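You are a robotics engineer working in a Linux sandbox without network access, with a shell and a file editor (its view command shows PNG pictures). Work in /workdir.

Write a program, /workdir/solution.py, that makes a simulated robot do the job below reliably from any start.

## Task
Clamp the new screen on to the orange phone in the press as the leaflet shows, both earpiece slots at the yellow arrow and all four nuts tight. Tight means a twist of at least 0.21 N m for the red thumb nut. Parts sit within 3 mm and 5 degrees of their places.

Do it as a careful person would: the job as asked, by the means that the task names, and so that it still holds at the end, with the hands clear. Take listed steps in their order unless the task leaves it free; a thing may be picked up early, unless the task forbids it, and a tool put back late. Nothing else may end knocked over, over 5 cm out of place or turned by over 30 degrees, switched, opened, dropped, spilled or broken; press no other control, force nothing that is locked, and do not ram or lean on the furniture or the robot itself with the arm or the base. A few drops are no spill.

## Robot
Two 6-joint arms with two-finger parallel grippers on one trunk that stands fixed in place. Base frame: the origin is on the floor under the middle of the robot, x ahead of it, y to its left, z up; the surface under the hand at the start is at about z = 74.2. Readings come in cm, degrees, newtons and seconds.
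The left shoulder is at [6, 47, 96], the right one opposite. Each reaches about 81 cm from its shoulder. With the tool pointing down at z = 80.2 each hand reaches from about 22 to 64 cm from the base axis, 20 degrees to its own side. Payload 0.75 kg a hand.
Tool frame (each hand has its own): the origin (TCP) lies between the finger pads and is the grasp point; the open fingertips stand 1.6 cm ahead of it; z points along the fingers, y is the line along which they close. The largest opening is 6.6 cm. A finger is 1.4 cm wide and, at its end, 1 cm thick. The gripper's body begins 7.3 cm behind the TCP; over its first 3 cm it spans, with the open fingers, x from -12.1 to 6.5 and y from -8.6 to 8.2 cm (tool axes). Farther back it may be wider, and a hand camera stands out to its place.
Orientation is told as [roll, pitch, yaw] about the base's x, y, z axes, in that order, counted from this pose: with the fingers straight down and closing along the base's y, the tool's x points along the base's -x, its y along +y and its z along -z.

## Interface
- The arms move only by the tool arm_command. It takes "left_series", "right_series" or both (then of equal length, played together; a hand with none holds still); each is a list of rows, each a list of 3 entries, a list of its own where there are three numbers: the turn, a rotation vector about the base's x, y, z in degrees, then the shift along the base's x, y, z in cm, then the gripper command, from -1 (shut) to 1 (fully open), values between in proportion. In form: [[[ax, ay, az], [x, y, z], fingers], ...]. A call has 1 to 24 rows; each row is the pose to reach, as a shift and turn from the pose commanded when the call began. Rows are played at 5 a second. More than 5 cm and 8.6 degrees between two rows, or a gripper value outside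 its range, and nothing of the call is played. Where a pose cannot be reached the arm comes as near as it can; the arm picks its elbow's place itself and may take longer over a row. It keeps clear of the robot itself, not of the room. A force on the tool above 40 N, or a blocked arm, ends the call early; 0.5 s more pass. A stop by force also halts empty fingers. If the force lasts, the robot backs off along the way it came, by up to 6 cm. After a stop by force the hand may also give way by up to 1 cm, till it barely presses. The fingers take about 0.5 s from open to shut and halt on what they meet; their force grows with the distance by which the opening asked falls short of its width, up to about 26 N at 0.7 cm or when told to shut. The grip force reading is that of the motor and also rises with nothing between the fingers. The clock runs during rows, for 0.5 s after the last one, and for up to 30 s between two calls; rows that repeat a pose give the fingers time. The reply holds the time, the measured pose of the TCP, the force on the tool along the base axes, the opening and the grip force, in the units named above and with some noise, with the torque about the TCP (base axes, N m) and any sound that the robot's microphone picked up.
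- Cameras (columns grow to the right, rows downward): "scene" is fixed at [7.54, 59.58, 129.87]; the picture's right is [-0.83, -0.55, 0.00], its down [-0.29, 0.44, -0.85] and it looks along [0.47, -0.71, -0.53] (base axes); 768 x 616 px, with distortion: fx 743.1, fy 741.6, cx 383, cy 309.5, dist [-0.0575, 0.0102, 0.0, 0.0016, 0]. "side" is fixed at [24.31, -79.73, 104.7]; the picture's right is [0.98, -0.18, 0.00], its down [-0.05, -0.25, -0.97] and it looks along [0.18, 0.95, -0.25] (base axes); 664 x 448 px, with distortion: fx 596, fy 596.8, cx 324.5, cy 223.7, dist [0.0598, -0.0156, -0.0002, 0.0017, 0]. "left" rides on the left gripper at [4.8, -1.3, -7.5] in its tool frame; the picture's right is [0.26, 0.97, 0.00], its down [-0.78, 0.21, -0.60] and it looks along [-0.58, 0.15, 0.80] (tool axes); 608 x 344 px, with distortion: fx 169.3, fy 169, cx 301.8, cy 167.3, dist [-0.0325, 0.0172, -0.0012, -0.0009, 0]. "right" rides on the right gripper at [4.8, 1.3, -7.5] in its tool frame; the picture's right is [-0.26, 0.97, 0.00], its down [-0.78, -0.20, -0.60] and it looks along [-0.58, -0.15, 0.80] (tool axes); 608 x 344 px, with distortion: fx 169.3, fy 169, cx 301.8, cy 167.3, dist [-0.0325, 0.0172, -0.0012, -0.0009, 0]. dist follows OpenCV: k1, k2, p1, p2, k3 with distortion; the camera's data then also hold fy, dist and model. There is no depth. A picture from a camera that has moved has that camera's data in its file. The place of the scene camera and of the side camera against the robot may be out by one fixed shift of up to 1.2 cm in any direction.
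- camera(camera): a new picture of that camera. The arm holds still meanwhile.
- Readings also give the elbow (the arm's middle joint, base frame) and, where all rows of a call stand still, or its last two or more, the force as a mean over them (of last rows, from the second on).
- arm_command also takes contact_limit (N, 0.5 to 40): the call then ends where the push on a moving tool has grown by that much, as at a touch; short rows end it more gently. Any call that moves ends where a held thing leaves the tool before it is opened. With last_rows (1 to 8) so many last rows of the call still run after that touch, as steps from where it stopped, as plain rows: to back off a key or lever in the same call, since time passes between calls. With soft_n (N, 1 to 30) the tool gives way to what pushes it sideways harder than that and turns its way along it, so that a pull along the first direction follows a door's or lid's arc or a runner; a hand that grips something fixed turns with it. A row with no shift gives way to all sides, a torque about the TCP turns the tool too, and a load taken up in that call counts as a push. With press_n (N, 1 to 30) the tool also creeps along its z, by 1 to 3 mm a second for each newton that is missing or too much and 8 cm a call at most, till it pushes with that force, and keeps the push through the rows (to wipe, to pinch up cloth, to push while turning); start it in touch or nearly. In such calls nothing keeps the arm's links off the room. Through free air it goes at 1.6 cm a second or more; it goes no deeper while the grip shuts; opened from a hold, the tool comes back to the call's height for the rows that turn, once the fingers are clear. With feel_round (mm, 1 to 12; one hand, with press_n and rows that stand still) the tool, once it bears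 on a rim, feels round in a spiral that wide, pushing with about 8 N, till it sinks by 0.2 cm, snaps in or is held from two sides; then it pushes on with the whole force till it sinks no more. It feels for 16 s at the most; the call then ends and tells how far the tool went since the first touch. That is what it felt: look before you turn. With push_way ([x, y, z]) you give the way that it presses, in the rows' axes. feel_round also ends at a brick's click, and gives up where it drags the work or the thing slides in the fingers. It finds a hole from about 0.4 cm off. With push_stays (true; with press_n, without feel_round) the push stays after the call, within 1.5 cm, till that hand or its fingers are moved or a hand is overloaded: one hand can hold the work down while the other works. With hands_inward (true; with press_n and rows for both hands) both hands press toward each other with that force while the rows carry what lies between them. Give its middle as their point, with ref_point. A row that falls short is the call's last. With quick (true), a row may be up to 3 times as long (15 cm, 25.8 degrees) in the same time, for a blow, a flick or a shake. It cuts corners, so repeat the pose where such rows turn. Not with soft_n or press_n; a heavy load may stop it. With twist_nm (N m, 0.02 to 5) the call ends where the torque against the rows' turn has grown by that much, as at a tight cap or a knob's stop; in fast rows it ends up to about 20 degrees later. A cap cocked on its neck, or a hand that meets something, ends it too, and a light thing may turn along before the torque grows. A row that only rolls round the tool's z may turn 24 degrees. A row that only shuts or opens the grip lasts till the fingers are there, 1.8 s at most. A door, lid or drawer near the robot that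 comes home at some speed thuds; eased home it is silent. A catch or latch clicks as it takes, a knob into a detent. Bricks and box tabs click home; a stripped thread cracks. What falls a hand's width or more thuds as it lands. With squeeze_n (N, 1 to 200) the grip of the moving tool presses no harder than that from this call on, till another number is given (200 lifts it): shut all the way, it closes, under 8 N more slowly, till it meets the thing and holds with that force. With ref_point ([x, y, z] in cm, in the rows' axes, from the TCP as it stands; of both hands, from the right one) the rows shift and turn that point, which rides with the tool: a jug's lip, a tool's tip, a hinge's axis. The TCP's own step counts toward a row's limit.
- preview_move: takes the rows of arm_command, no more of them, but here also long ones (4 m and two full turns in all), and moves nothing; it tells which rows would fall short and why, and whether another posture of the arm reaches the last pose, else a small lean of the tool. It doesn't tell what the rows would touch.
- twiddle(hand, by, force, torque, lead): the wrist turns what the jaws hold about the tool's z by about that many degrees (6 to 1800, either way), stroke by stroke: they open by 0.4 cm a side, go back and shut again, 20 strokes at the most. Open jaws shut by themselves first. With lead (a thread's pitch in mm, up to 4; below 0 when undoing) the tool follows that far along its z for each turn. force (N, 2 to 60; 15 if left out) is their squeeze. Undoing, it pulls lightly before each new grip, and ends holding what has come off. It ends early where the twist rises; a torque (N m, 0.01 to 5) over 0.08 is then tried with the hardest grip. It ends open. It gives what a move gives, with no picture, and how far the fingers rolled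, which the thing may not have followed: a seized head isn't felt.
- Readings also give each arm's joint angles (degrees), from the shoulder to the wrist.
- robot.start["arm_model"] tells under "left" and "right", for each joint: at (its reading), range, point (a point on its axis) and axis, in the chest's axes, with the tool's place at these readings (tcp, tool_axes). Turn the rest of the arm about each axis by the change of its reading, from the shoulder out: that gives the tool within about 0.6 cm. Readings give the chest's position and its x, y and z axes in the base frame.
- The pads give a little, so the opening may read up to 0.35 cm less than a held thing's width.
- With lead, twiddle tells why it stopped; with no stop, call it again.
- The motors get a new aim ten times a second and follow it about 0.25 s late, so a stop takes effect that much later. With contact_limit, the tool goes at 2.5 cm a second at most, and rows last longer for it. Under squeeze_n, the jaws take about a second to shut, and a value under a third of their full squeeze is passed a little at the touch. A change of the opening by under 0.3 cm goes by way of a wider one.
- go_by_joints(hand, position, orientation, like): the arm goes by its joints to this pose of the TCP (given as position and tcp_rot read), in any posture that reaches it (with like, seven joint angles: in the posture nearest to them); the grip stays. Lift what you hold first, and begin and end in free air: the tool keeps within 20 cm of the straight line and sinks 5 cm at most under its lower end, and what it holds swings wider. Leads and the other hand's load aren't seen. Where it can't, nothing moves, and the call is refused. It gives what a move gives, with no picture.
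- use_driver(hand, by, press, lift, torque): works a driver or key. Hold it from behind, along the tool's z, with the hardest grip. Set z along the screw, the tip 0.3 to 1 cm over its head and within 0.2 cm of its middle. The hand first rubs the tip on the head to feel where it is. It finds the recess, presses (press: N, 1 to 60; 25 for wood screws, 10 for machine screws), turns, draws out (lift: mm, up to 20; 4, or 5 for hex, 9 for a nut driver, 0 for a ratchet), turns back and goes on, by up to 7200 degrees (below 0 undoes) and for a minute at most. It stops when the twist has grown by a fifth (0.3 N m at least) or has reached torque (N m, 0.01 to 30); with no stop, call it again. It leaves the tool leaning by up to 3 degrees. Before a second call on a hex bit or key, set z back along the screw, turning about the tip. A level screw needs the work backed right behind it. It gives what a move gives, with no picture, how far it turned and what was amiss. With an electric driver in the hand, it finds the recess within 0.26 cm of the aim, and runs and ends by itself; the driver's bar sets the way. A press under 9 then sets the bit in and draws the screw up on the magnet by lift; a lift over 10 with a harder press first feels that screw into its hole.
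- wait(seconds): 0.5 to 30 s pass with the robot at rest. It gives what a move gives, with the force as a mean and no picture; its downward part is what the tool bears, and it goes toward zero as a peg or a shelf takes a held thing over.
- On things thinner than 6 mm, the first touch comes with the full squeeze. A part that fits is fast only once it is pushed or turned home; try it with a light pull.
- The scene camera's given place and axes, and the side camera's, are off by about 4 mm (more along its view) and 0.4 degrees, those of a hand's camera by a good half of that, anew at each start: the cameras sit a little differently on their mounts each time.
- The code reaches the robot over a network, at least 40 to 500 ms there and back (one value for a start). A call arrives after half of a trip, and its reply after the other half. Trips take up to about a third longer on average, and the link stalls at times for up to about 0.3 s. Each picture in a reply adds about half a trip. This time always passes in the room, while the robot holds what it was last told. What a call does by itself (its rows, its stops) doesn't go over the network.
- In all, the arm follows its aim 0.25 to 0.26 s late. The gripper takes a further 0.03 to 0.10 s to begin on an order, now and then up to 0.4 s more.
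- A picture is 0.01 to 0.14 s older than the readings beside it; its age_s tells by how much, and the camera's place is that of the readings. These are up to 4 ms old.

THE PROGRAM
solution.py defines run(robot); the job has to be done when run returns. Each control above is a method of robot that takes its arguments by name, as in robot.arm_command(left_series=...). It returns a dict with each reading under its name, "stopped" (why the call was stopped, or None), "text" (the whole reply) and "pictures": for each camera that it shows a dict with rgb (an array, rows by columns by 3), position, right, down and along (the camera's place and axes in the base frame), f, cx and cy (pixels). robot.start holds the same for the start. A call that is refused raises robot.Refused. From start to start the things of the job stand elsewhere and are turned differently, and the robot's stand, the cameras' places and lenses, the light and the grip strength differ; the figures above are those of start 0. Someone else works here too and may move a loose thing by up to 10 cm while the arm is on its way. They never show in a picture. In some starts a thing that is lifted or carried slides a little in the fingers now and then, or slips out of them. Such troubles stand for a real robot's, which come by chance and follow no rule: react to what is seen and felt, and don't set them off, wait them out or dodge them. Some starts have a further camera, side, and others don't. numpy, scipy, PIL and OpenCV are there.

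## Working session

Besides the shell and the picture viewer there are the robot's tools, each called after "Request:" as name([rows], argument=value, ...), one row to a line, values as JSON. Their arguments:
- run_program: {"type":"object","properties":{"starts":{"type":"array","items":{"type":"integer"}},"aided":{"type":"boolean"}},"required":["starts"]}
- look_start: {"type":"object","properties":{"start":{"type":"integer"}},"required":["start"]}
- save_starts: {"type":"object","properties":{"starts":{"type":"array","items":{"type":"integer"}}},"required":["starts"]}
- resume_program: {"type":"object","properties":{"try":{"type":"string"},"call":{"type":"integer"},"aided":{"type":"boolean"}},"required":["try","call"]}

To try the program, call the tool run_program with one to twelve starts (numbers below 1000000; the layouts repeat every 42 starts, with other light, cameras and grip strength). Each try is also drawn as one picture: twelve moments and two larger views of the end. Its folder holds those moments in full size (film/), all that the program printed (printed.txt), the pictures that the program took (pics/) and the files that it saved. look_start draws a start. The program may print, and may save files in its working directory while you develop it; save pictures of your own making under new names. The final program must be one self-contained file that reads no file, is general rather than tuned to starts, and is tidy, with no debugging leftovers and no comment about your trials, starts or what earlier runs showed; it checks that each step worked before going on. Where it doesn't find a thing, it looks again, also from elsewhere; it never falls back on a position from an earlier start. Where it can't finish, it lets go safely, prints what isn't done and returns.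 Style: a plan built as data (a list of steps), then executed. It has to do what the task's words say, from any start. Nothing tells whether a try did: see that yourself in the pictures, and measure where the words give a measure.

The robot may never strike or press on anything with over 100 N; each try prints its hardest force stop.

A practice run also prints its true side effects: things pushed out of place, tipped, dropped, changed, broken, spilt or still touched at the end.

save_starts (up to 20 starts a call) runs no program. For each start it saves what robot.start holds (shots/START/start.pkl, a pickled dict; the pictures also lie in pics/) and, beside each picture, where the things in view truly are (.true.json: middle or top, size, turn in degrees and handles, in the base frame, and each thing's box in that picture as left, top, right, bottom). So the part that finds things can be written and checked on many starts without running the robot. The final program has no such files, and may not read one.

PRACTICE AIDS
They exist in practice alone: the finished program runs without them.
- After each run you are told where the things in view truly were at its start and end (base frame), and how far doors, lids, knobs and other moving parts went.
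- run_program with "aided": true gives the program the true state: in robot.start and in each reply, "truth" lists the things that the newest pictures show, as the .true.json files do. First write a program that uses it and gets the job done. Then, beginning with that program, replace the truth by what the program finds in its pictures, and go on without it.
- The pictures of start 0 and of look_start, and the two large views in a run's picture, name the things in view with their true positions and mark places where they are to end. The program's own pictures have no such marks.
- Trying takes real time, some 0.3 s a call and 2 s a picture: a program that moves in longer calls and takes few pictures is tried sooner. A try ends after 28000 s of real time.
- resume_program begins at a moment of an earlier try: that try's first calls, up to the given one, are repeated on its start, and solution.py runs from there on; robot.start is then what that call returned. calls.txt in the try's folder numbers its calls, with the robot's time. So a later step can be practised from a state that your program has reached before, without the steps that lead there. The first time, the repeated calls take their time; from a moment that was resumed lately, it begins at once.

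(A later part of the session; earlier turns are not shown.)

```bash
cd /workdir; cat src/60_eyes.py src/70_plan.py
```

```text
# ------------------------------------------------------------------ seeing

NUTS = ['nut 1', 'nut 2', 'nut 3', 'nut 4']
PARTS = {'press': PRESS, 'phone': PHONE, 'screen': SCREEN, 'plate': PLATE, 'rest': REST, **dict.fromkeys(NUTS, NUT)}
REST_HEIGHT = 1.2
GOOD_MATCH = 0.66


def slot_cue(slot, bezel):
    return max(0.0, 0.94 - slot[0] / bezel[0]) if bezel[0] > 90 else 0.0


def arrow_cue(arrow, deck):
    return max(0.0, (arrow[0] - arrow[2] - deck[0] + deck[2]) / max(arrow[0], 60) - 0.1)


# What marks the leading end of a thing: a stretch across it, a plain stretch beside it, and the test.
MARKS = {'screen': ([np.linspace((5.71, a, 0.5), (5.71, b, 0.5), 7) for a, b in ((-0.6, 0.6), (-2.0, -1.3))], slot_cue),
         'press': ([np.linspace((7.6, a, DECK), (7.6, b, DECK), 7) for a, b in ((-0.5, 0.5), (-3.2, -2.2))], arrow_cue)}


class Eyes:
    """Takes pictures, finds the things in them and keeps the world up to date."""

    def __init__(self, robot, world, arms):
        self.robot, self.world, self.arms = robot, world, arms
        self.known = set()
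        self.lead = dict.fromkeys(MARKS, 0.0)  # evidence that the mark is at the end that x points to
        self.fixed = [name for name in robot.start['pictures'] if name not in arms]
        for name in self.fixed:
            world.put(name, None, View(robot.start['pictures'][name]).told, STAND_ERRORS)

    def look(self, camera):
        view = View(self.robot.camera(camera=camera)['pictures'][camera], camera)
        if camera in self.arms:
            arm, reading = self.arms[camera], view.told @ inv(MOUNT[camera])
            arm.q = arm.link.joints(reading)
            way = gap(arm.last_look, reading) / np.repeat([9.0, 35.0], 3)
            self.world.fade(arm.tool, 0.997 * np.exp(-way @ way), WOBBLE)
            arm.last_look = reading
            back = inv(self.world.values[camera])
            view.blocks = [(solid, back @ place) for solid, place in finger_solids(arm.width)]
        view.pose = self.world.place(camera)
        return view

    def sight_fingers(self, view):
        """Learn how the camera sits on its hand from where it shows the fingers."""
        arm, blocks = self.arms[view.camera], view.blocks
        place, _, spread = self.world.expect(arm.tool, view)
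        view.blocks = []
        fit = fit_edges(view, finger_edges(arm.width), place, place, spread, (8, 6, 4, 3, 2, 1.5))
        view.blocks = blocks
        if fit.match > GOOD_MATCH:
            self.world.absorb(arm.tool, view, fit)

    def in_the_way(self, name):
        """The bodies that may hide a thing."""
        return [(solid, self.world.place(other)) for other in self.known - {name, 'rest'}
                for solid in PARTS[other].opaque]

    def shows(self, view, name):
        """The share of a thing's edges that should be in plain view."""
        place = self.world.place(name)
        points = PARTS[name].edges(carry(inv(place), view.pose[:3, 3]))[0]
        return view.sees(carry(place, points), self.in_the_way(name)).mean()

    def track(self, view, name, need=GOOD_MATCH):
        """Find a thing about where it is believed to be, and take in what that tells."""
        part, others = PARTS[name], self.in_the_way(name)
        place, _, spread = self.world.expect(name, view)
        if part is PLATE and 'press' in self.known and np.linalg.norm(self.world.place(name, 'press')[:2, 3]) < 9:
            part = HANDLE
        errors = np.sqrt(np.diag(spread))
        turning = errors[5] if part.period else 0.0
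        doubt = errors[:3].max() + np.radians(turning) * part.radius
        blur = doubt * view.focal[0] / np.linalg.norm(place[:3, 3] - view.pose[:3, 3])
        reaches = (6, 4, 2.5, 2, 1.5) if blur > 1 else (3, 2, 1.5)
        fit = fit_edges(view, part, place, place, spread, reaches, others)
        if blur > 2.5 and fit.match < 0.9:
            yaws = yaw_of(place) + 3.0 * np.arange(-int(turning), int(turning) + 1)
            for _, start in scan(view, part, place[:3, 3], 3 * errors[:2].max() + 0.5, yaws):
                start = start if part.period else pose(place[:3, :3], start[:3, 3])
                fit = max(fit, fit_edges(view, part, start, place, spread, also=others), key=Fit.worth)
        miss = gap(place, fit.place)
        found = fit.match >= need and fit.count >= 12 and miss @ np.linalg.solve(spread, miss) < 60
        if found:
            self.world.absorb(name, view, fit)
            if name in MARKS:
                self.lead[name] += self.mark_strength(view, name, 0) - self.mark_strength(view, name, 180)
        return found

    def search(self, view, name, areas):
        """Seek a thing, turned any way, in areas given as (middle, reach, how far from level it may lie)."""
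        part = PARTS[name]
        others = self.in_the_way(name)
        taken = [self.world.place(other)[:3, 3] for other in self.known - {name, 'rest'} if PARTS[other] is part]
        yaws = np.arange(0, part.period or 1, 4.0)
        finds = []
        for centre, reach, spread in areas:
            for _, start in scan(view, part, np.array(centre), reach, yaws, 0.25 if part is NUT else 0.35, keep=8):
                if in_work_area(start) and all(np.linalg.norm(start[:3, 3] - at) > 2.2 for at in taken):
                    self.world.put('guess', None, start, spread)
                    fit = fit_edges(view, part, start, start, self.world.expect('guess', view)[2], also=others)
                    if fit.match > 0.75 and fit.count > 0.4 * fit.total:
                        level = flat(*fit.place[:2, 3], centre[2], yaw_of(fit.place))
                        finds.append((fit.worth(), level, spread) if spread is LYING else
                                     (0.85 * fit.worth(), fit.place, spread))
        if not finds:
            return False
        self.known.discard(name)
        self.world.put(name, None, *max(finds, key=lambda find: find[0])[1:])
        if name in MARKS:
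            self.lead[name] = 0.0
        if self.track(view, name):
            self.known.add(name)
        return name in self.known

    def mark_strength(self, view, name, angle):
        """How plainly a thing's mark shows at one of its ends."""
        stretches, cue = MARKS[name]
        points = carry(spun(self.world.place(name), angle), stretches)
        if not view.sees(points.reshape(-1, 3), self.in_the_way(name)).all():
            return 0.0
        return cue(*np.median(view.colours(view.pixels(points)), axis=1))

    def turn_round(self, name, angle):
        """Count a thing's turn from another direction in which it looks alike."""
        self.world.values[name] = spun(self.world.values[name], angle)
        if name in MARKS and angle:
            self.lead[name] *= -1


def in_work_area(place):
    x, y = place[:2, 3]
    return 28 < x < 72 and abs(y) < 52

# ---------------------------------------------------------------- planning


@dataclass
class Hold:
    """Where the fingers take a part; heights are above its underside."""
    width: float
    opening: float
    squeeze: float
    floor: float         # the lowest corner of the fingertips
    middle: float        # where the fingers cross the part's middle
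    ceiling: float       # with a fingertip higher than this the hold is unsafe
    spins: tuple = (0,)
    shifts: tuple = (0,)
    skews: tuple = ((0, 0),)  # turns off square, about the upright and about the part's length
    cost: float = 0.0


class Grip:
    """The tool in a part's frame, leaning about its closing line: as it comes down (take) and once square (keep)."""

    def __init__(self, hold, lean, spin=0, shift=0, skew=(0, 0)):
        rot = turn([0, 0, spin]) @ turn([0, lean, 0]) @ DOWN_TOOL
        beyond = (hold.middle - hold.floor - 0.7 * abs(rot[2, 0])) / -rot[2, 2]
        self.hold, self.lean = hold, lean
        self.keep = pose(rot, np.array([shift, 0, hold.middle]) + (beyond - 1.6) * rot[:, 2])
        pivot = pose(at=hold.middle * UP)
        take = pivot @ pose(turn([0, 0, skew[0]]) @ turn([skew[1], 0, 0])) @ inv(pivot) @ self.keep
        self.take = raised(take, min(0.0, hold.ceiling - 0.15 - tip_heights(take, hold.width).max()))
        self.cost = (hold.cost + (lean / 25) ** 2 + 0.25 * (lean < 0) + 0.3 * shift ** 2 + abs(skew[1]) / 3.5
                     + abs(skew[0]) * 0.15 / (hold.opening - hold.width) ** 0.8)


def tip_heights(tool, opening):
    """The heights of the two fingertips' lowest corners."""
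    return carry(tool, [[(x, y, 1.6) for x in (0.7, -0.7)] for y in (opening / 2, -opening / 2)])[..., 2].min(1)


SHIFTS = (-1.4, -0.7, 0, 0.7, 1.4)
HOLDS = {PHONE: [Hold(5.75, WIDEST, 24, -0.05, 0.45, 0.45, (0, 180), SHIFTS, ((-10, 0), (0, 0), (10, 0)))],
         SCREEN: [Hold(5.75, WIDEST, 18, -0.3, 0.4, 0.2, (0, 180), SHIFTS[::2],
                       tuple(product((-8, 0, 8), (-12, -8, -4, 0, 4, 8, 12))))],
         PLATE: [Hold(1.75, 4.6, 26, 1.6, 2.6, 2.6, (0,), (-1, 0, 1), ((-10, 0), (0, 0), (10, 0))),
                 Hold(1.75, WIDEST, 26, 1.6, 2.6, 2.6, (0,), (-1, 0, 1), tuple(product((-40, -30, -20, 20, 30, 40), [0])), 0.6),
                 Hold(5.05, WIDEST, 26, 1.6, 2.6, 2.6, (90,), cost=1.2)],
         NUT: [Hold(2.65, 4.4, 16, 0.4, 1.25, 1.1)]}
GRIPS = {part: [Grip(hold, *way) for hold in holds
                for way in product(range(-50, 41, 5), hold.spins, hold.shifts, hold.skews)]
         for part, holds in HOLDS.items()}
TURNING = Hold(2.65, 4.0, 12, 0.65, 1.25, 1.2)
TWINS = {PHONE: (0,), SCREEN: (0,), PLATE: (0, 180), NUT: range(0, 360, 15)}  # turns that make no difference
RELAY_COST = 1.7


class Room:
    """The things around, as points that the hand must keep clear of."""

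    def __init__(self, world, names):
        self.points = np.vstack([carry(world.place(name), PARTS[name].cloud) for name in names]
                                + [np.array([[0, 0, TABLE]])])
        self.back = max(65.0, self.points[:, 0].max())  # the leaflet leans back from about here

    def clearance(self, tool, opening, load=(), graze=False):
        """The least gap round the hand and its load (solid, pose in the tool's frame).

        With graze, the fingertips may be as low as they like."""
        near = self.points[np.linalg.norm(self.points - tool[:3, 3], axis=1) < 24]
        near = np.vstack([near, [tool[0, 3], tool[1, 3], TABLE - 5]])
        local = carry(inv(tool), near)
        corners = carry(tool, HAND_CORNERS)
        gaps = [min(solid.clearance(local).min() for solid in HAND_BODY) - 0.5, corners[:, 2].min() - TABLE - 0.5,
                (self.back + 0.7 * (corners[:, 2] - TABLE) - corners[:, 0]).min()]
        lowest = tip_heights(tool, opening).min()
        beside = local[(near[:, 2] > lowest + 0.6) | (near[:, 2] < TABLE - 1)] if graze else local
        beside = np.c_[beside[:, 0], np.abs(beside[:, 1]) - opening / 2, beside[:, 2]]
        gaps += [solid.clearance(beside).min() for solid in (FINGER_BODY, FINGER_ROOT)]
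        for solid, place in load:
            gaps.append(solid.clearance(carry(inv(place), local)).min())
            lowest = min(lowest, carry(tool @ place, solid.corners)[:, 2].min())
        return min(gaps) if graze else min(gaps + [lowest - TABLE - 1.0])

    def free_spots(self, part, mat):
        """Level poses on the mat in which the part lies clear of everything."""
        footprint = part.solids[0].corners
        spots = []
        for x, y in product(np.arange(30, 66, 2.0), np.arange(-34, 35, 2.0)):
            near = self.points[np.linalg.norm(self.points[:, :2] - (x, y), axis=1) < part.radius + 3] * (1, 1, 0)
            for yaw in range(0, int(part.period) or 1, 20):
                spot = flat(x, y, TABLE, yaw)
                if mat.clearance(carry(spot, footprint)).max() < 0:
                    local = carry(inv(spot), near + (TABLE + 0.2) * UP)
                    if not len(local) or part.solids[0].clearance(local).min() > 1.8:
                        spots.append(spot)
        return spots


def easiest(arm, tools, room, opening, strain=None):
    """The cost and the index of the easiest of some tool poses that has room."""
    strain = arm.strain(tools) if strain is None else strain
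    for k in np.argsort(strain):
        if np.isinf(strain[k]):
            break
        gap_left = room.clearance(tools[k], opening, graze=True)
        if gap_left > 0.25:
            return strain[k] + 2 * max(0, 0.8 - gap_left), k
    return np.inf, 0


@dataclass
class Leg:
    """One arm's use of one grip on a part at one place, the part counted as turned by twin."""
    cost: float
    arm: Arm
    grip: Grip
    twin: float


def strains(arm, part, places, tools):
    """The poses and strains of tools given in a part's frame, by place, tool and twin."""
    twins = np.array([flat(0, 0, 0, angle) for angle in TWINS[part]])
    poses = np.asarray(places)[:, None, None] @ (twins @ np.asarray(tools)[:, None])
    return poses, arm.strain(poses.reshape(-1, 4, 4)).reshape(poses.shape[:3])


def resting(tool, opening, ledge):
    """The pose raised as far as it takes to keep the fingertips from going below a ledge."""
    return raised(tool, max(0.0, ledge - tip_heights(tool, opening).min()))


def ways_to_take(arms, part, place, room, ledge):
    found = []
    for arm in arms:
        poses, strain = strains(arm, part, [place], [grip.take for grip in GRIPS[part]])
        for grip, tools, each in zip(GRIPS[part], poses[0], strain[0]):
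            hold = grip.hold
            cost, k = easiest(arm, tools, room, hold.opening, each)
            if cost < np.inf:
                tips = tip_heights(inv(place) @ resting(tools[k], hold.opening, ledge), hold.width)
                cost += grip.cost if tips.max() < hold.ceiling else np.inf
            found.append(Leg(cost, arm, grip, TWINS[part][k]))
    return found


def ways_to_put(arms, part, place, room):
    found = []
    for arm in arms:
        poses, strain = strains(arm, part, [place], [grip.keep for grip in GRIPS[part]])
        known = {}
        for grip, tools, each in zip(GRIPS[part], poses[0], strain[0]):
            key = grip.keep.tobytes()
            if key not in known:
                known[key] = easiest(arm, tools, room, grip.hold.width + 1, each)
            found.append(Leg(known[key][0] + grip.cost, arm, grip, TWINS[part][known[key][1]]))
    return found


def direct_carry(takes, puts):
    """The easiest way to take a part and hold it at its goal with the same grip: (cost, the taking leg)."""
    return min(((take.cost + put.cost - put.grip.cost if put.cost < np.inf else np.inf, take)
                for take, put in zip(takes, puts)), key=lambda way: way[0])


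def relayed_carry(part, start, takes, puts, spots, room):
    """The easiest way by a spot where the part is set down and taken anew: (cost, the taking leg, the spot)."""
    sides = []
    for options in (takes, puts):
        options = sorted((leg for leg in options if leg.cost < np.inf), key=lambda leg: leg.cost)[:24]
        if not options or not spots:
            return np.inf, None, None
        poses, strain = zip(*(strains(leg.arm, part, spots, [leg.grip.keep]) for leg in options))
        sides.append((options, poses, np.array([leg.cost + each.min((1, 2)) for leg, each in zip(options, strain)])))

    def easiest_at(k, options, poses, costs):
        ways = [(options[j], *easiest(options[j].arm, poses[j][k, 0], room, options[j].grip.hold.opening))
                for j in np.argsort(costs[:, k])[:4]]
        return min(((leg.cost + cost, leg, twin) for leg, cost, twin in ways), key=lambda way: way[0])

    detours = RELAY_COST + 0.02 * np.linalg.norm(np.array(spots)[:, :2, 3] - start[:2, 3], axis=1)
    bounds = detours + sides[0][2].min(0) + sides[1][2].min(0)
    best = np.inf, None, None
    for k in np.argsort(bounds)[:80]:
        if bounds[k] >= best[0]:
            break
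        (first, leg, twin), (second, _, _) = (easiest_at(k, *side) for side in sides)
        if detours[k] + first + second < best[0]:
            best = detours[k] + first + second, leg, spun(spots[k], TWINS[part][twin])
    return best


@dataclass
class Stroke:
    """How an arm turns a nut: its grip, and the tool's turn about the stud at the start and at most."""
    arm: Arm
    grip: Grip
    start: float
    sweep: float


def plan_stroke(arms, stud, room):
    """The longest and most upright clockwise stroke about a stud."""
    step = 5.0
    angles = np.arange(180, -180, -step)
    strokes = []
    for arm, lean in product(arms, range(-35, 36, 5)):
        grip = Grip(TURNING, lean)
        tools = np.array([spun(stud, angle) @ grip.keep for angle in angles])
        fine = arm.strain(tools) < 1.6
        fine[fine] = [room.clearance(tool, TURNING.opening, graze=True) > 0.3 for tool in tools[fine]]
        roll = arm.link.inverse(tools)[0][:, 5]
        length = 0
        for k in range(2 * len(angles)):
            j = k % len(angles)
            length = length + 1 if fine[j] and fine[j - 1] and abs(roll[j] - roll[j - 1]) < 30 else 0
            strokes.append(Stroke(arm, grip, angles[j] + step * length, step * length))
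    return max(strokes, key=lambda stroke: stroke.sweep / (1 + stroke.grip.cost))
```

```bash
cd /workdir; cat src/80_hands.py
```

```text
# ------------------------------------------------------------------ skills

NUDGED = np.array([0.25, 0.25, 0.02, 0.1, 0.1, 1.5])    # how far a loose thing may shift unnoticed,
SLID = np.array([0.15, 0.03, 0.15, 0.6, 2.0, 0.6])      # a held one (in the tool's axes),
JOSTLED = np.array([0.04, 0.04, 0.0, 0.0, 0.0, 0.2])    # the press,
SETTLED = np.array([0.02, 0.02, 0.02, 0.1, 0.1, 0.1])   # and a thing in the press
OUTPOSTS = ((36, 16, 93, -25, 0), (44, 14, 90, -75, 12), (38, 4, 89, 10, 0))
FAR_OUTPOSTS = ((50, 24, 90, -40, 15), (40, 30, 90, 60, 0), (52, 8, 91, -40, 30), (34, 10, 91, 150, 0))


class Trouble(Exception):
    """A step didn't work out."""


@dataclass
class Seat:
    """A place in the press, the height of the ledge beside it, where to hover over it, and its play."""
    place: np.ndarray
    ledge: float
    hover: float
    play: float


SEATS = {'phone': Seat(flat(0, 0, 1.85, 0), DECK, 0.8, 0.18), 'screen': Seat(flat(0, 0, 2.4, 0), 2.68, 0.55, 0.2),
         'plate': Seat(flat(0, 0, 2.9, 0), DECK, 2.1, 0.25)}
STUD_SEATS = [Seat(flat(x, y, 4.58, 0), 4.0, 0.5, 0.16) for x, y in STUDS]


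def outpost(hand, x, y, z, yaw, lean=0):
    """A tool pose given for the left hand, or its mirror image for the right one."""
    side = 1 if hand == 'left' else -1
    return pose(turn([0, 0, side * yaw]) @ turn([0, -lean, 0]) @ DOWN_TOOL, (x, side * y, z))


def corners_of(part):
    """Points of a part that tell whether it is in its place."""
    return np.c_[box(-5.5, 5.5, -3, 3), np.zeros(4)] if part.period else np.array([(0, 0, 0), (0, 0, 1.0)])


class Hands:
    """Moving about, finding things, picking them up and setting them down."""

    def __init__(self, robot):
        self.world = World()
        self.arms = {hand: Arm(robot, hand, self.world) for hand in ('left', 'right')}
        self.eyes = Eyes(robot, self.world, self.arms)
        self.parked = set()
        self.seated = {}  # the things in the press, with their seats
        self.mat = None   # the part of the table that is known to be level and clear of other work

    # ---- moving about

    def room(self, *without):
        return Room(self.world, self.eyes.known - set(without))

    def active(self):
        return [arm for arm in self.arms.values() if arm not in self.parked]

    def park(self, arm):
        if arm not in self.parked:
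            self.travel(arm, outpost(arm.hand, 30, 40, 97, -35), alone=False)
            self.parked.add(arm)

    def rise(self, arm, height):
        arm.line(raised(arm.place(), height), pace=0.8)

    def travel(self, arm, goal, alone=True):
        """Go to a pose by the joints, rising over what is in the way, and come down on it from above."""
        if alone:
            for other in self.active():
                if other is not arm:
                    self.park(other)
        self.parked.discard(arm)
        room, opening = self.room(arm.holds), max(arm.width, arm.opening)
        load = [(solid, self.world.place(arm.holds, arm.tool)) for solid in PARTS[arm.holds].solids] if arm.holds else []
        end, pace = arm.solve(goal), 2.0 if arm.holds else 3.5
        count = int(max(np.abs(end - arm.q).max() / 2.2, np.linalg.norm(gap(arm.place(), goal)[:3])) / pace) + 3
        shares = np.linspace(0, 1, count + 1)
        shares = 0.5 * shares + 0.25 * (1 - np.cos(np.pi * shares))
        tools = [arm.place(arm.q + share * (end - arm.q)) for share in shares]
        lifts = np.array([next((lift for lift in np.arange(0, 16, 0.7)
                                if room.clearance(raised(tool, lift), opening, load) > 1.4), 16) for tool in tools])
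        spots = np.array([tool[:3, 3] for tool in tools])
        apart = np.linalg.norm(spots[:, None] - spots, axis=2)
        lifts = np.maximum((lifts - 0.7 * np.maximum(apart - 2.5, 0)).max(1), 0)
        if lifts[0] > 0.3:
            arm.line(raised(tools[0], lifts[0]), pace=1.5, hold=0)
            self.check(arm)
        arm.follow([arm.solve(raised(tool, lift)) for tool, lift in zip(tools[1:], lifts[1:])])
        self.check(arm)
        if lifts[-1] > 0.3:
            arm.line(goal)
            self.check(arm)

    @staticmethod
    def check(arm):
        if arm.stopped:
            raise Trouble(f'the {arm.hand} arm was stopped: {arm.stopped}')

    # ---- looking

    def watch(self, arm, name):
        """Look with a hand's camera at the press, and at the thing in hand or ahead; that must be where believed."""
        view = self.view = self.eyes.look(arm.camera)
        self.world.loosen('press', JOSTLED)
        self.press_seen = 'press' in self.eyes.known and self.watch_press(view, name)
        spread = SLID if name == arm.holds else SETTLED if name in self.seated else NUDGED
        for scale in (1, 3):
            self.world.loosen(name, scale * spread)
            if self.eyes.track(view, name):
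                return
        if name != arm.holds:
            self.forget(name)
        raise Trouble(f'the {name} is not where it was')

    def watch_press(self, view, but):
        seen = self.eyes.shows(view, 'press') > 0.12 and self.eyes.track(view, 'press', need=0.5)
        for name in self.seated:
            if name != but and PARTS[name] in (PLATE, NUT) and self.eyes.shows(view, name) > 0.5:
                self.world.loosen(name, SETTLED)
                seen = self.eyes.track(view, name) or seen
        return seen

    def review(self, view, but):
        """Bring the other loose things in plain view up to date."""
        for name in sorted(self.eyes.known - set(self.seated) - {but, 'press', 'rest'}):
            if self.eyes.shows(view, name) > 0.7:
                self.world.loosen(name, NUDGED)
                if not self.eyes.track(view, name):
                    self.eyes.search(view, name, [(self.world.place(name)[:3, 3], 12, LYING)])

    def align(self, arm, name, goal, points, tolerance, tries=5):
        """Bring the tool to a goal that is worked out anew after each look; points of the tool must meet it."""
        for attempt in range(tries):
            self.watch(arm, name)
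            misses = carry(goal(), points) - carry(arm.place(), points)
            miss = max(np.linalg.norm(misses[:, :2], axis=1).max(), np.abs(misses[:, 2]).max() / 3.5)
            if miss < tolerance * (1 + 0.15 * attempt) or attempt == tries - 1:
                return miss
            arm.settle(goal())
            self.check(arm)

    def forget(self, name):
        self.eyes.known.discard(name)
        self.seated.pop(name, None)
        self.world.rehang(name, None)

    def areas(self, name):
        """Where a thing that isn't known may be."""
        levels = (0, REST_HEIGHT) if name == 'screen' else (0,)
        areas = [((50, 0, TABLE + level), 45, LYING) for level in levels]
        if name in self.world.values and name != 'press':
            x, y, z = self.world.place(name)[:3, 3]
            areas += [((x, y, level), 8, ASKEW) for level in np.arange(TABLE + 0.6, min(z + 0.6, TABLE + 5.5), 1.1)]
        return areas

    def vantages(self, outposts):
        """Views from the fixed cameras, with the arms out of the way, and then from both hands."""
        for arm in self.active():
            self.park(arm)
        for camera in self.eyes.fixed:
            yield self.eyes.look(camera)
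        for arm, post in product(self.arms.values(), outposts):
            self.travel(arm, outpost(arm.hand, *post))
            view = self.eyes.look(arm.camera)
            self.eyes.sight_fingers(view)
            yield view

    def views_nearby(self):
        for arm in self.active():
            for _ in range(2):
                self.rise(arm, 4)
                yield self.eyes.look(arm.camera)

    def find(self, name):
        """Look for a thing from one place after another, unless it is known."""
        if name in self.eyes.known:
            return
        for view in chain(self.views_nearby(), self.vantages(OUTPOSTS + FAR_OUTPOSTS)):
            if name != 'press' and 'press' in self.eyes.known:
                self.watch_press(view, name)
            if self.eyes.search(view, name, self.areas(name)):
                return
        raise Trouble(f'the {name} is nowhere to be seen')

    # ---- picking up and setting down

    def ledge(self, name):
        """The height of what the fingertips come down on beside a thing."""
        place = self.world.place(name, 'press')
        if (np.abs(place[:2, 3]) > (8.6, 6)).any():
            return TABLE
        return TABLE + (SEATS[name].ledge if name in SEATS else place[2, 3] if place[2, 3] < 4 else 4.0)

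    def pick(self, leg, name):
        arm, grip, hold = leg.arm, leg.grip, leg.grip.hold
        self.seated.pop(name, None)
        self.world.rehang(name, None)
        self.eyes.turn_round(name, leg.twin)

        def goal(lift=0.0):
            return raised(resting(self.world.place(name) @ grip.take, hold.opening, self.ledge(name)), lift)

        top = carry(self.world.place(name), PARTS[name].cloud)[:, 2].max()
        hover = top + 0.5 - tip_heights(goal(), hold.opening).min()
        arm.opening = hold.opening
        self.travel(arm, goal(hover + 3))
        self.watch(arm, name)
        self.review(self.view, name)
        if self.eyes.lead.get(name, 0) < 0:
            raise Trouble(f'the {name} lies the other way round')
        arm.line(goal(hover))
        self.check(arm)
        tips = [(0, side * hold.width / 2 * bool(PARTS[name].period), 1.6) for side in (1, -1)]
        self.align(arm, name, lambda: goal(hover), tips, 0.15)
        arm.line(goal(0.3), pace=0.5)
        for _ in range(3):
            arm.line(goal(), pace=0.5, free=False)
            self.watch(arm, name)
            if gap(goal(), arm.place())[2] < 0.12:
                break
        self.mark('down', arm, name, goal())
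        if np.linalg.norm(gap(goal(), arm.place())[:3]) > 0.6:
            raise Trouble(f'the fingers did not get round the {name}')
        arm.grip(SHUT, hold.squeeze)
        self.world.rehang(name, arm.tool)
        squaring = gap(inv(grip.take), inv(grip.keep))
        self.world.loosen(name, (0.1, 0.2, 0.1, 1.5, 1.5, 2.0) + 0.3 * np.abs(squaring))
        self.world.values[name] = self.world.values[name] @ grip.take @ inv(grip.keep)
        arm.holds, arm.hold = name, hold
        self.rise(arm, 2.0)
        self.check_hold(arm)
        self.mark('lifted', arm, name, goal())

    def check_hold(self, arm):
        name = arm.holds
        self.check(arm)
        if abs(arm.width - arm.hold.width) > 0.5:
            raise Trouble(f'the {name} is not in the hand')
        self.watch(arm, name)
        if tip_heights(self.world.place(arm.tool, name), arm.width).max() > arm.hold.ceiling + 0.1:
            raise Trouble(f'the {name} hangs too low in the fingers')

    def misfit(self, name, seat):
        """How far a thing is from a seat in the press: sideways, and upward."""
        place, part = self.world.place(name, 'press'), PARTS[name]
        if part.period:
            place = spun(place, wrap(yaw_of(place), 360 / len(TWINS[part])) - yaw_of(place))
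        misses = carry(place, corners_of(part)) - carry(seat.place, corners_of(part))
        return np.linalg.norm(misses[:, :2], axis=1).max(), misses[:, 2].max()

    def lower(self, arm, seat):
        """Bring the held thing down on its seat in the press."""
        name = arm.holds
        part = PARTS[name]
        twins = [spun(seat.place, angle) for angle in TWINS[part]]
        keep = self.world.place(arm.tool, name)
        tools = np.array([self.world.place('press') @ twin @ keep for twin in twins])
        cost, k = easiest(arm, tools, self.room(name), arm.width + 0.6)
        if cost == np.inf:
            raise Trouble(f'the {name} cannot be seated as it is held')

        def goal(lift=0.0):
            tool = self.world.place('press') @ twins[k] @ self.world.place(arm.tool, name)
            return resting(raised(tool, lift), arm.width, TABLE + seat.ledge + 0.3 * (lift > 0))

        self.travel(arm, goal(seat.hover + 2.0))
        self.check_hold(arm)
        if not self.press_seen:
            self.forget('press')
            raise Trouble('the press is not where it was')
        for _ in range(3):
            arm.line(goal(seat.hover))
            self.check(arm)
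            points = carry(self.world.place(name, arm.tool), corners_of(part))
            self.align(arm, name, lambda: goal(seat.hover), points, 0.08, tries=7)
            self.mark('hover', arm, name, goal())
            arm.line(raised(goal(), -0.25), pace=0.4, free=False)
            self.check(arm)
            self.watch(arm, name)
            self.mark('seated', arm, name, goal())
            if self.misfit(name, seat)[0] < seat.play and gap(goal(), arm.place())[2] < 0.25:
                return
        raise Trouble(f'the {name} does not go into its place')

    def let_go(self, arm):
        name, arm.holds = arm.holds, None
        self.world.rehang(name, None)
        arm.grip(min(WIDEST, arm.width + 1.0))
        self.rise(arm, 3.5)
        return name

    def set_aside(self, arm, seat=None):
        """Lay the held thing down on the mat, if need be where it can be taken up well for a seat."""
        name = arm.holds
        part, room, grip = PARTS[name], self.room(name), Grip(arm.hold, 0)
        grip.keep = self.world.place(arm.tool, name)
        held = [Leg(0.0, arm, grip, 0)]
        puts = ways_to_put(self.arms.values(), part, self.world.place('press') @ seat.place, room) if seat else held
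        _, _, spot = relayed_carry(part, self.world.place(name), held, puts, room.free_spots(part, self.mat), room)
        if spot is None:
            raise Trouble(f'there is no room to set the {name} down')
        tool = resting(spot @ grip.keep, arm.width, TABLE)
        self.travel(arm, raised(tool, 2.5))
        arm.line(raised(tool, -0.25), pace=0.5, free=False)
        place = self.world.place(name)
        self.let_go(arm)
        self.world.put(name, None, flat(*place[:2, 3], TABLE, yaw_of(place)), (0.5, 0.5, *LYING[2:5], 3))
        self.watch(arm, name)
        self.mark('aside', arm, name, arm.place())

    def mark(self, *details):
        pass
```

```bash
cd /workdir; cat src/90_job.py; cat build.py hooks.py lg calls.py t4.py
```

```text
# --------------------------------------------------------------------- job

PITCH = 0.125
NUT_DOWN = 3.97  # a nut this high is just short of the plate


class Job(Hands):
    """The steps of the job."""

    def survey(self):
        """Find everything, and learn how the arms and the cameras truly stand."""
        names = [name for name in PARTS if name != 'rest']
        for view in self.vantages(OUTPOSTS):
            for name in names:
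                if name not in self.eyes.known:
                    self.eyes.search(view, name, self.areas(name))
                elif self.eyes.shows(view, name) > 0.5:
                    self.eyes.track(view, name)
        for name in names:
            self.find(name)
        if abs(self.eyes.lead['press']) < 0.5:
            raise Trouble('the arrow on the press was not seen')
        self.eyes.turn_round('press', 180 * (self.eyes.lead['press'] < 0))
        self.world.put('rest', None, raised(self.world.place('screen'), -REST_HEIGHT), LYING)
        self.eyes.known.add('rest')
        self.mat = Solid(prism(self.room().points[:-1, :2], TABLE - 1, TABLE + 9))

    def route(self, name, seat):
        """The easiest way to a seat: (cost, the leg that takes the thing, whether it is set down on the way, name)."""
        if name in MARKS:
            self.eyes.turn_round(name, 180 * (self.eyes.lead[name] < 0))
        part, room, start = PARTS[name], self.room(name), self.world.place(name)
        takes = ways_to_take(self.arms.values(), part, start, room, self.ledge(name))
        puts = ways_to_put(self.arms.values(), part, self.world.place('press') @ seat.place, room)
        routes = [(*direct_carry(takes, puts), False, name)]
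        if routes[0][0] > RELAY_COST + 1:
            routes.append((*relayed_carry(part, start, takes, puts, room.free_spots(part, self.mat), room)[:2], True, name))
        return min(routes, key=lambda route: route[0])

    def sits(self, name, seat):
        """Whether a thing lies in a seat; if so, it counts as a part of the press from now on."""
        aside, above = self.misfit(name, seat)
        if aside < seat.play + 0.05 and -0.8 < above < 0.2:
            self.world.rehang(name, 'press')
            self.seated[name] = seat
        return name in self.seated

    def bring(self, names, seat):
        """See that one of some like things lies in a seat, and give its name."""
        self.find('press')
        for name in names:
            self.find(name)
            if self.sits(name, seat):
                return name
        self.aim_at = seat
        for _ in range(3):
            cost, leg, relayed, name = min((self.route(name, seat) for name in names), key=lambda route: route[0])
            self.mark('route', cost, leg, relayed, name)
            if cost == np.inf:
                raise Trouble(f'the {name} is out of reach')
            self.pick(leg, name)
            if not relayed:
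                break
            self.set_aside(leg.arm, seat)
            names = [name]
        else:
            raise Trouble(f'no grip takes the {name} to its place')
        self.lower(leg.arm, seat)
        self.let_go(leg.arm)
        self.world.rehang(name, 'press')
        self.world.values[name][2, 3] = min(self.world.values[name][2, 3], seat.place[2, 3] + 0.1)
        self.world.loosen(name, (0.1, 0.1, 0.2, 1.5, 1.5, 1))
        self.watch(leg.arm, name)
        self.mark('left', leg.arm, name, leg.arm.place())
        if not self.sits(name, seat):
            raise Trouble(f'the {name} does not lie in its place')
        return name

    def lay(self, name):
        self.bring([name], SEATS[name])

    # ---- the nuts

    def nut_on(self, stud):
        return next((name for name, seat in self.seated.items() if seat is STUD_SEATS[stud]), None)

    def nut_height(self, name):
        return self.world.place(name, 'press')[2, 3]

    def stroke_pose(self, name, stroke, angle=0.0):
        """The tool round a nut on its stud, so many degrees into a stroke."""
        return self.world.place('press') @ flat(*self.world.place(name, 'press')[:3, 3], stroke.start - angle) @ stroke.grip.keep

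    def reach_round(self, name):
        """Bring open fingers round a nut on its stud, ready for a stroke."""
        stud = self.world.place('press') @ flat(*self.seated[name].place[:2, 3], NUT_DOWN, 0)
        stroke = plan_stroke(self.arms.values(), stud, self.room(name))
        self.mark('plan', stroke)
        if not stroke.sweep:
            raise Trouble(f'there is no room to turn the {name}')
        arm = stroke.arm
        arm.opening = TURNING.opening
        self.travel(arm, raised(self.stroke_pose(name, stroke), 2.2))
        self.align(arm, name, lambda: raised(self.stroke_pose(name, stroke), 2.2), [(0, 0, 1.6)], 0.2)
        arm.line(self.stroke_pose(name, stroke), pace=0.6)
        self.check(arm)
        return stroke

    def swing(self, name, stroke, start, end, pace, **options):
        """Turn the hand about a stud from one angle of a stroke to another, by so many degrees a row."""
        arm = stroke.arm
        if stroke.grip.lean:
            angles = np.linspace(start, end, int(abs(end - start) / min(pace, 7)) + 2)
            path = np.array([arm.solve(self.stroke_pose(name, stroke, angle)) for angle in angles])
            offset = (arm.q - path[0]) * (arm.opening == SHUT)
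            arm.follow(path[1:] + offset, free=arm.opening != SHUT, **options)
        else:
            arm.roll(end - start, pace, **options)

    def twist(self, name, stroke, angle, squeeze, pace, torque):
        """One stroke, from the look that centres the fingers till they are open again; gives the turn made."""
        arm = stroke.arm
        self.align(arm, name, lambda: self.stroke_pose(name, stroke), [(0, 0, 1.6)], 0.13, tries=4)
        arm.grip(SHUT, squeeze)
        if abs(arm.width - TURNING.width) > 0.35:
            raise Trouble(f'the fingers missed the {name}')
        before = arm.q[5]
        self.swing(name, stroke, 0, angle, pace, twist_nm=torque)
        stopped = arm.stopped
        made = angle if not stopped else self.stroke_angle(name, stroke)
        self.mark('twist', arm, name, made, stopped)
        arm.grip(TURNING.opening)
        self.world.values[name][2, 3] -= PITCH * made / 360
        self.world.loosen(name, (0, 0, 0.01 + 0.4 * PITCH * made / 360, 0, 0, 0))
        self.world.loosen('press', 3 * JOSTLED)
        self.swing(name, stroke, made, 0, 21)
        self.check(arm)
        return made, stopped

    def stroke_angle(self, name, stroke):
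        """How far into a stroke the hand is."""
        nut = stroke.arm.place() @ inv(stroke.grip.keep)
        return (stroke.start - yaw_of(inv(self.world.place('press')) @ nut) + 10) % 360 - 10

    def fit_nut(self, stud):
        """Put a nut on a stud and run it down to just short of the plate."""
        name = self.nut_on(stud) or self.bring([name for name in NUTS if name not in self.seated], STUD_SEATS[stud])
        stroke = self.reach_round(name)
        turned = 0.0
        while (left := (self.nut_height(name) - NUT_DOWN) * 360 / PITCH) > 45:
            if turned > 3600 or turned > 700 and self.nut_height(name) > 4.52:
                raise Trouble(f'the {name} does not go down its stud')
            made, stopped = self.twist(name, stroke, min(left, stroke.sweep), TURNING.squeeze, 14, 0.2)
            turned += max(made, 90)
        self.watch(stroke.arm, name)
        self.rise(stroke.arm, 3)

    # ---- setbacks

    def recover(self):
        """Get back to empty hands, clear of the work."""
        for arm in self.active():
            name = arm.holds
            if name and abs(arm.width - arm.hold.width) > 0.5:
                arm.holds = None
                self.forget(name)
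            if arm.holds:
                self.rise(arm, 1.5)
                self.set_aside(arm, self.aim_at)
            else:
                arm.grip(max(arm.opening, min(WIDEST, arm.width + 1.2)))
                self.rise(arm, 2.5)

    def withdraw(self):
        for arm in self.active():
            self.park(arm)


@dataclass
class Step:
    what: str
    act: Callable
    args: tuple = ()


PLAN = [Step('find the parts', Job.survey),
        Step('lay the phone in the press', Job.lay, ('phone',)),
        Step('lay the screen on the phone', Job.lay, ('screen',)),
        Step('lay the plate on the screen', Job.lay, ('plate',)),
        *(Step(f'screw a nut on to stud {stud + 1}', Job.fit_nut, (stud,)) for stud in range(4)),
        Step('take the hands away', Job.withdraw)]
TRIES = 6


def attempt(robot, what, act, *args):
    try:
        act(*args)
    except (Trouble, robot.Refused) as trouble:
        print(f'{what}: {trouble}')
        return False
    return True


def carry_out(robot, job, plan):
    for done, step in enumerate(plan):
        job.mark('step', step.what)
        for _ in range(TRIES):
            if attempt(robot, step.what, step.act, job, *step.args):
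                break
            attempt(robot, 'recover', job.recover)
        else:
            attempt(robot, 'withdraw', job.withdraw)
            print('Not done: ' + '; '.join(step.what for step in plan[done:]))
            return
    print('Done.')


def run(robot):
    carry_out(robot, Job(robot), PLAN)
"""build.py            clean final file
build.py dev [RUN STEP] [stop=N] [x.py]   with logging; RUN STEP resumes at that step's checkpoint"""
import sys,glob,re
s=''.join(open(f).read().rstrip('\n')+'\n\n' for f in sorted(glob.glob('/workdir/src/*.py'))).rstrip('\n')+'\n'
a=sys.argv[1:]
if a:
    x=[f for f in a if f.endswith('.py')]; stop=next((int(f[5:]) for f in a if f.startswith('stop=')),None); r=[f for f in a[1:] if f.isdigit()]; R=None
    if r:
        d=glob.glob(f'/workdir/runs/{r[0]}*')[0]; call=int(re.search(f'CHECKPOINT {r[1]} call (\\d+)',open(d+'/log.txt').read()).group(1)); R=(r[0],int(r[1]),call); print('resume',d.split('/')[-1],call)
    s+=f"\nimport sys\nsys.path.insert(0,'/workdir')\nRESUME={R!r};STOP={stop}\n"+open('/workdir/hooks.py').read()+''.join(open(f).read() for f in x)
else:
    s=re.sub(r'\n    def mark\(self, \*details\):\n        pass\n','',s); s=re.sub(r'(?m)^ *(self|job)\.mark\(.*\n','',s)
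s=re.sub(r'\n{4,}','\n\n\n',s)
open('/workdir/solution.py','w').write(s); compile(s,'solution.py','exec')
"""Development only: logging and overlays wrapped round the program's classes."""
import pickle,time,traceback,sys
from dev import Rec
LOG=[];KEEP=[];PICS={}
def P(*a):
    LOG.append(' '.join(f'{x:.2f}' if isinstance(x,float) else str(np.round(x,2)).replace('  ',' ') if isinstance(x,np.ndarray) else str(x) for x in a))
def overlay_(view,items,scale=2):
    a=cv2.resize(view.rgb[...,::-1].astype(np.uint8),None,fx=scale,fy=scale,interpolation=cv2.INTER_CUBIC)
    for part,M,also in items:
        if not part.outlines: continue
        Q=carry(M,part.edges(carry(inv(M),view.pose[:3,3]))[0]); u=view.pixels(Q)
        for x,s in zip(u,view.sees(Q,also)):
            if s: cv2.circle(a,tuple(((x+.5)*scale*16-8).astype(int)),12,(0,255,0),-1,shift=4)
    return a
np.set_printoptions(suppress=True,linewidth=200)
STATE={'n':0,'fit':None}
_fit=fit_edges
def fit_edges(*a,**k):
    f=_fit(*a,**k)
    if STATE['fit'] is None or f.worth()>STATE['fit'].worth(): STATE['fit']=f
    return f
_look=Eyes.look
def look(s,camera):
    v=_look(s,camera); STATE['n']+=1; PICS[STATE['n']]=STATE['rec'].log[-1][2]['pictures'][camera]; STATE['view']=v; v.n=STATE['n']; return v
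Eyes.look=look
_track=Eyes.track
def track(s,view,name,*a,**k):
    STATE['fit']=None; before=s.world.place(name,view.camera); ok=_track(s,view,name,*a,**k); f=STATE['fit']
    P(f'   v{view.n}',view.camera,name,'ok' if ok else 'FAIL',f'{f.match:.2f} {f.count}/{f.total}',f'{np.linalg.norm(gap(before,s.world.place(name,view.camera))[:3]):.2f}')
    if ok and name in MARKS: LOG[-1]+=f' lead {s.lead[name]:.2f}'
    if ok: KEEP.append((view.n,view.camera,name,s.world.place(name,view.camera),getattr(s.arms.get(view.camera),'width',0),s.world.parents[name]))
    if not ok: cv2.imwrite(f'fail_{view.n:03d}_{name.replace(" ","")}.jpg',overlay_(view,[(PARTS[name],f.place,s.in_the_way(name))]))
    return ok
Eyes.track=track
def shot(job,tag):
    v=STATE['view']; v.pose=job.world.place(v.camera)
    cv2.imwrite(f'm_{v.n:03d}_{tag}.jpg',overlay_(v,[(PARTS[n],job.world.place(n),job.eyes.in_the_way(n)) for n in job.eyes.known]))
def NOW(): return f'#{len(STATE["rec"].log)-1} t={STATE["rec"].last["time_s"]:.0f}'
def mark(s,tag,*a):
    w=s.world; o=STATE['rec'].last
    if tag=='step': checkpoint(s,str(STATE.setdefault('step',0))); STATE['step']+=1; LOG[-1]+=' STEP '+a[0]+f' t={o["time_s"]:.0f}'; return
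    if tag=='route':
        c,leg,rel,name=a; g=leg and leg.grip
        P(NOW(),'route',name,w.place(name)[:3,3],f'yaw {yaw_of(w.place(name)):.0f} cost',float(c),'relay' if rel else '',*([leg.arm.hand,'lean',g.lean,'skew',turn_vector((g.take@inv(g.keep))[:3,:3]).round(0),'w',g.hold.width] if leg else [])); return
    if tag=='plan': P(NOW(),'stroke',a[0].arm.hand,'lean',a[0].grip.lean,'sweep',a[0].sweep); return
    if tag=='twist':
        arm,name,made,st=a; P(NOW(),'  twist',name,f'{made:.0f}','z',s.nut_height(name),'Mz',arm.torque[2],'w',arm.width,'F',np.array(o[arm.hand+'_contact_force']).round(0),'P',w.place('press')[:2,3],f'{yaw_of(w.place("press")):.1f}',(st or '')[:60]); return
    arm,name,goal=a
    P(NOW(),tag,name,'miss',gap(goal,arm.place()).round(2),'w',arm.width,'Fz',o[arm.hand+'_contact_force'][2],'tips',tip_heights(w.place(arm.tool,name),arm.width),*(['in press',gap(np.eye(4),w.place(name,'press'))] if tag in('hover','seated','left') else [f'z {w.place(name)[2,3]-TABLE:.2f} tilt {tilt_of(w.place(name)):.1f}'])); shot(s,tag)
Hands.mark=mark
_align=Hands.align
def align(s,*a,**k):
    n=STATE['n']; m=_align(s,*a,**k)
    if STATE['n']-n>2: P('  align',float(m),'looks',STATE['n']-n)
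    return m
Hands.align=align
_attempt=attempt
def attempt(robot,what,act,*args):
    try: act(*args)
    except (Trouble,robot.Refused) as t: P(NOW(),'TROUBLE',what,':',str(t)[:200]); print(str(t)[:60]); return False
    return True
def checkpoint(job,tag):
    rec=STATE['rec']
    d={'values':job.world.values,'parents':job.world.parents,'slots':job.world.slots,'cov':job.world.cov,'parked':[a.hand for a in job.parked],
       'arms':{h:{k:v for k,v in a.__dict__.items() if k not in('robot','world','link','hold')} for h,a in job.arms.items()},'start':STATE['start0'],
       'seated':{n:s.place for n,s in job.seated.items()},'mat':job.mat and job.mat.corners,'known':job.eyes.known,'lead':job.eyes.lead}
    pickle.dump(d,open(f'ck_{tag}.pkl','wb'))
    P('CHECKPOINT',tag,'call',len(rec.log)-1+STATE.get('base',0))
def restore(rec,path):
    d=pickle.load(open(path,'rb')); rec.start=STATE['start0']=d['start']; job=Job(rec); w=job.world
    w.values,w.parents,w.slots,w.cov=d['values'],d['parents'],d['slots'],d['cov']; job.eyes.known,job.eyes.lead=d['known'],d['lead']; job.parked={job.arms[h] for h in d['parked']}
    job.seated={n:min(list(SEATS.values())+STUD_SEATS,key=lambda s:np.abs(s.place-p).sum()) for n,p in d['seated'].items()}; job.mat=None if d['mat'] is None else Solid(d['mat'])
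    for h,a in job.arms.items(): a.__dict__.update(d['arms'][h])
    return job
def devrun(robot,main):
    rec=STATE['rec']=Rec(robot); STATE['start0']=robot.start
    try: main(rec)
    except Exception: LOG.append(traceback.format_exc()); print(LOG[-1][-300:])
    finally:
        if STATE.get('keep'): pickle.dump((KEEP,PICS),open('keep.pkl','wb'))
        open('log.txt','w').write('\n'.join(LOG)+'\n')
        pickle.dump([(n,k,{a:b for a,b in o.items() if a!='pictures'}) for n,k,o in rec.log],open('log.pkl','wb'))
def main(r):
    if RESUME:
        job=restore(r,glob.glob(f'/workdir/runs/{RESUME[0]}*/ck_{RESUME[1]}.pkl')[0]); STATE['step']=RESUME[1]; STATE['base']=RESUME[2]
    else: job=Job(r)
    carry_out(r,job,PLAN[RESUME[1] if RESUME else 0:STOP])
    checkpoint(job,'end')
import glob
def run(robot): devrun(robot,main)
#!/bin/bash
# lg RUN_START [pattern to drop]
grep -v '^  File\|^    [a-z~^]\|^ *[~^]' /workdir/runs/$1*/log.txt | grep -v "${2:-  v.* ok }" | uniq -f2 | cut -c1-${W:-170}
import pickle,sys,glob,numpy as np
np.set_printoptions(suppress=True,linewidth=220,precision=2)
L=pickle.load(open(glob.glob(f'/workdir/runs/{sys.argv[1]}*/log.pkl')[0],'rb'))
for i in range(int(sys.argv[2]),min(len(L),int(sys.argv[3]))):
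    n,k,o=L[i]
    if n=='camera': continue
    h='left' if 'left_series' in k or k.get('hand')=='left' else 'right'
    rows=k.get(h+'_series',[[0,0,0]])
    print(i,h[0],len(rows),np.array(rows[-1][1]),np.array(rows[-1][0]),'->',o[h+'_position'],np.delete(o[h+'_joint angles'],2),np.round(o[h+'_contact_force']),o[h+'_moment'][2],o[h+'_width'],o.get('stopped') or '')
from load import *
from lib_t import load
import sys,time
TN={'press':'screen press','phone':'orange phone','screen':'new phone screen','plate':'clear press plate'}
SEATS = {'phone': flat(0, 0, 1.85, 0), 'screen': flat(0, 0, 2.4, 0), 'plate': flat(0, 0, 2.9, 0)}
class R: pass
def setup(i):
    s,T=load(i); r=R(); r.start=s; w=World(); arms={h:Arm(r,h,w) for h in('left','right')}
    for n,tn in TN.items():
        t=[t for t in T if t['name']==tn][0]; w.put(n,None,flat(*t['centre'][:2],t['foot_top_z'][0],t['yaw']),LYING)
    for n,t in zip(NUTS,[t for t in T if t['name']=='red thumb nut']): w.put(n,None,flat(*t['centre'][:2],TABLE,0),LYING)
    w.put('rest',None,raised(w.place('screen'),-1.2),LYING)
    return w,arms
def desc(leg): 
    g=leg.grip; return f'{leg.arm.hand[0]}{g.lean}'+(f's{yaw_of(g.take@inv(g.keep)):.0f}' if abs(yaw_of(g.take@inv(g.keep)))>1 else '')+('E' if g.hold.spins==(90,) else '')+(f'/{abs(np.degrees(np.arcsin(g.take[2,1]))):.0f}' if abs(g.take[2,1])>.01 else '')
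if __name__=='__main__':
  for i in range(int(sys.argv[1]),42,2):
    w,arms=setup(i); out=f'{i:2d}'; t0=time.time(); P=w.place('press'); A=list(arms.values())
    mat=Solid(prism(Room(w,set(PARTS)).points[:-1,:2],TABLE-1,TABLE+9))
    def route(names,goal):
        best=None
        for n in names:
            part=PARTS[n]; room=Room(w,set(PARTS)-{n}); tk=legs(A,part,w.place(n),room,True); pt=legs(A,part,goal,room,False)
            c,leg=direct_carry(tk,pt); r=(c,leg,None,n)
            if c>RELAY_COST+1:
                c2,l2,sp=relayed_carry(part,tk,pt,room.free_spots(part,mat),room)
                if c2<c: r=(c2,l2,sp,n)
            if best is None or r[0]<best[0]: best=r
        c,leg,sp,n=best
        return n,('XXXX' if c==np.inf else f'{desc(leg)} {c:.1f}'+('' if sp is None else f'>({sp[0,3]:.0f},{sp[1,3]:.0f},{yaw_of(sp):.0f})'))
    for n in('phone','screen','plate'):
        out+=' |'+route([n],P@SEATS[n])[1]; w.put(n,'press',SEATS[n],LYING)
    left=list(NUTS); out+=' ||'
    for x,y in STUDS:
        n,d=route(left,P@flat(x,y,4.6,0)); left.remove(n); w.put(n,'press',flat(x,y,4,0),LYING)
        s=plan_stroke(A,w.place(n),Room(w,set(PARTS)-{n})); out+=f' {d} [{s.arm.hand[0]}{s.grip.lean}/{s.sweep:.0f}]'
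    print(out,f'{time.time()-t0:.0f}s',flush=True)
```

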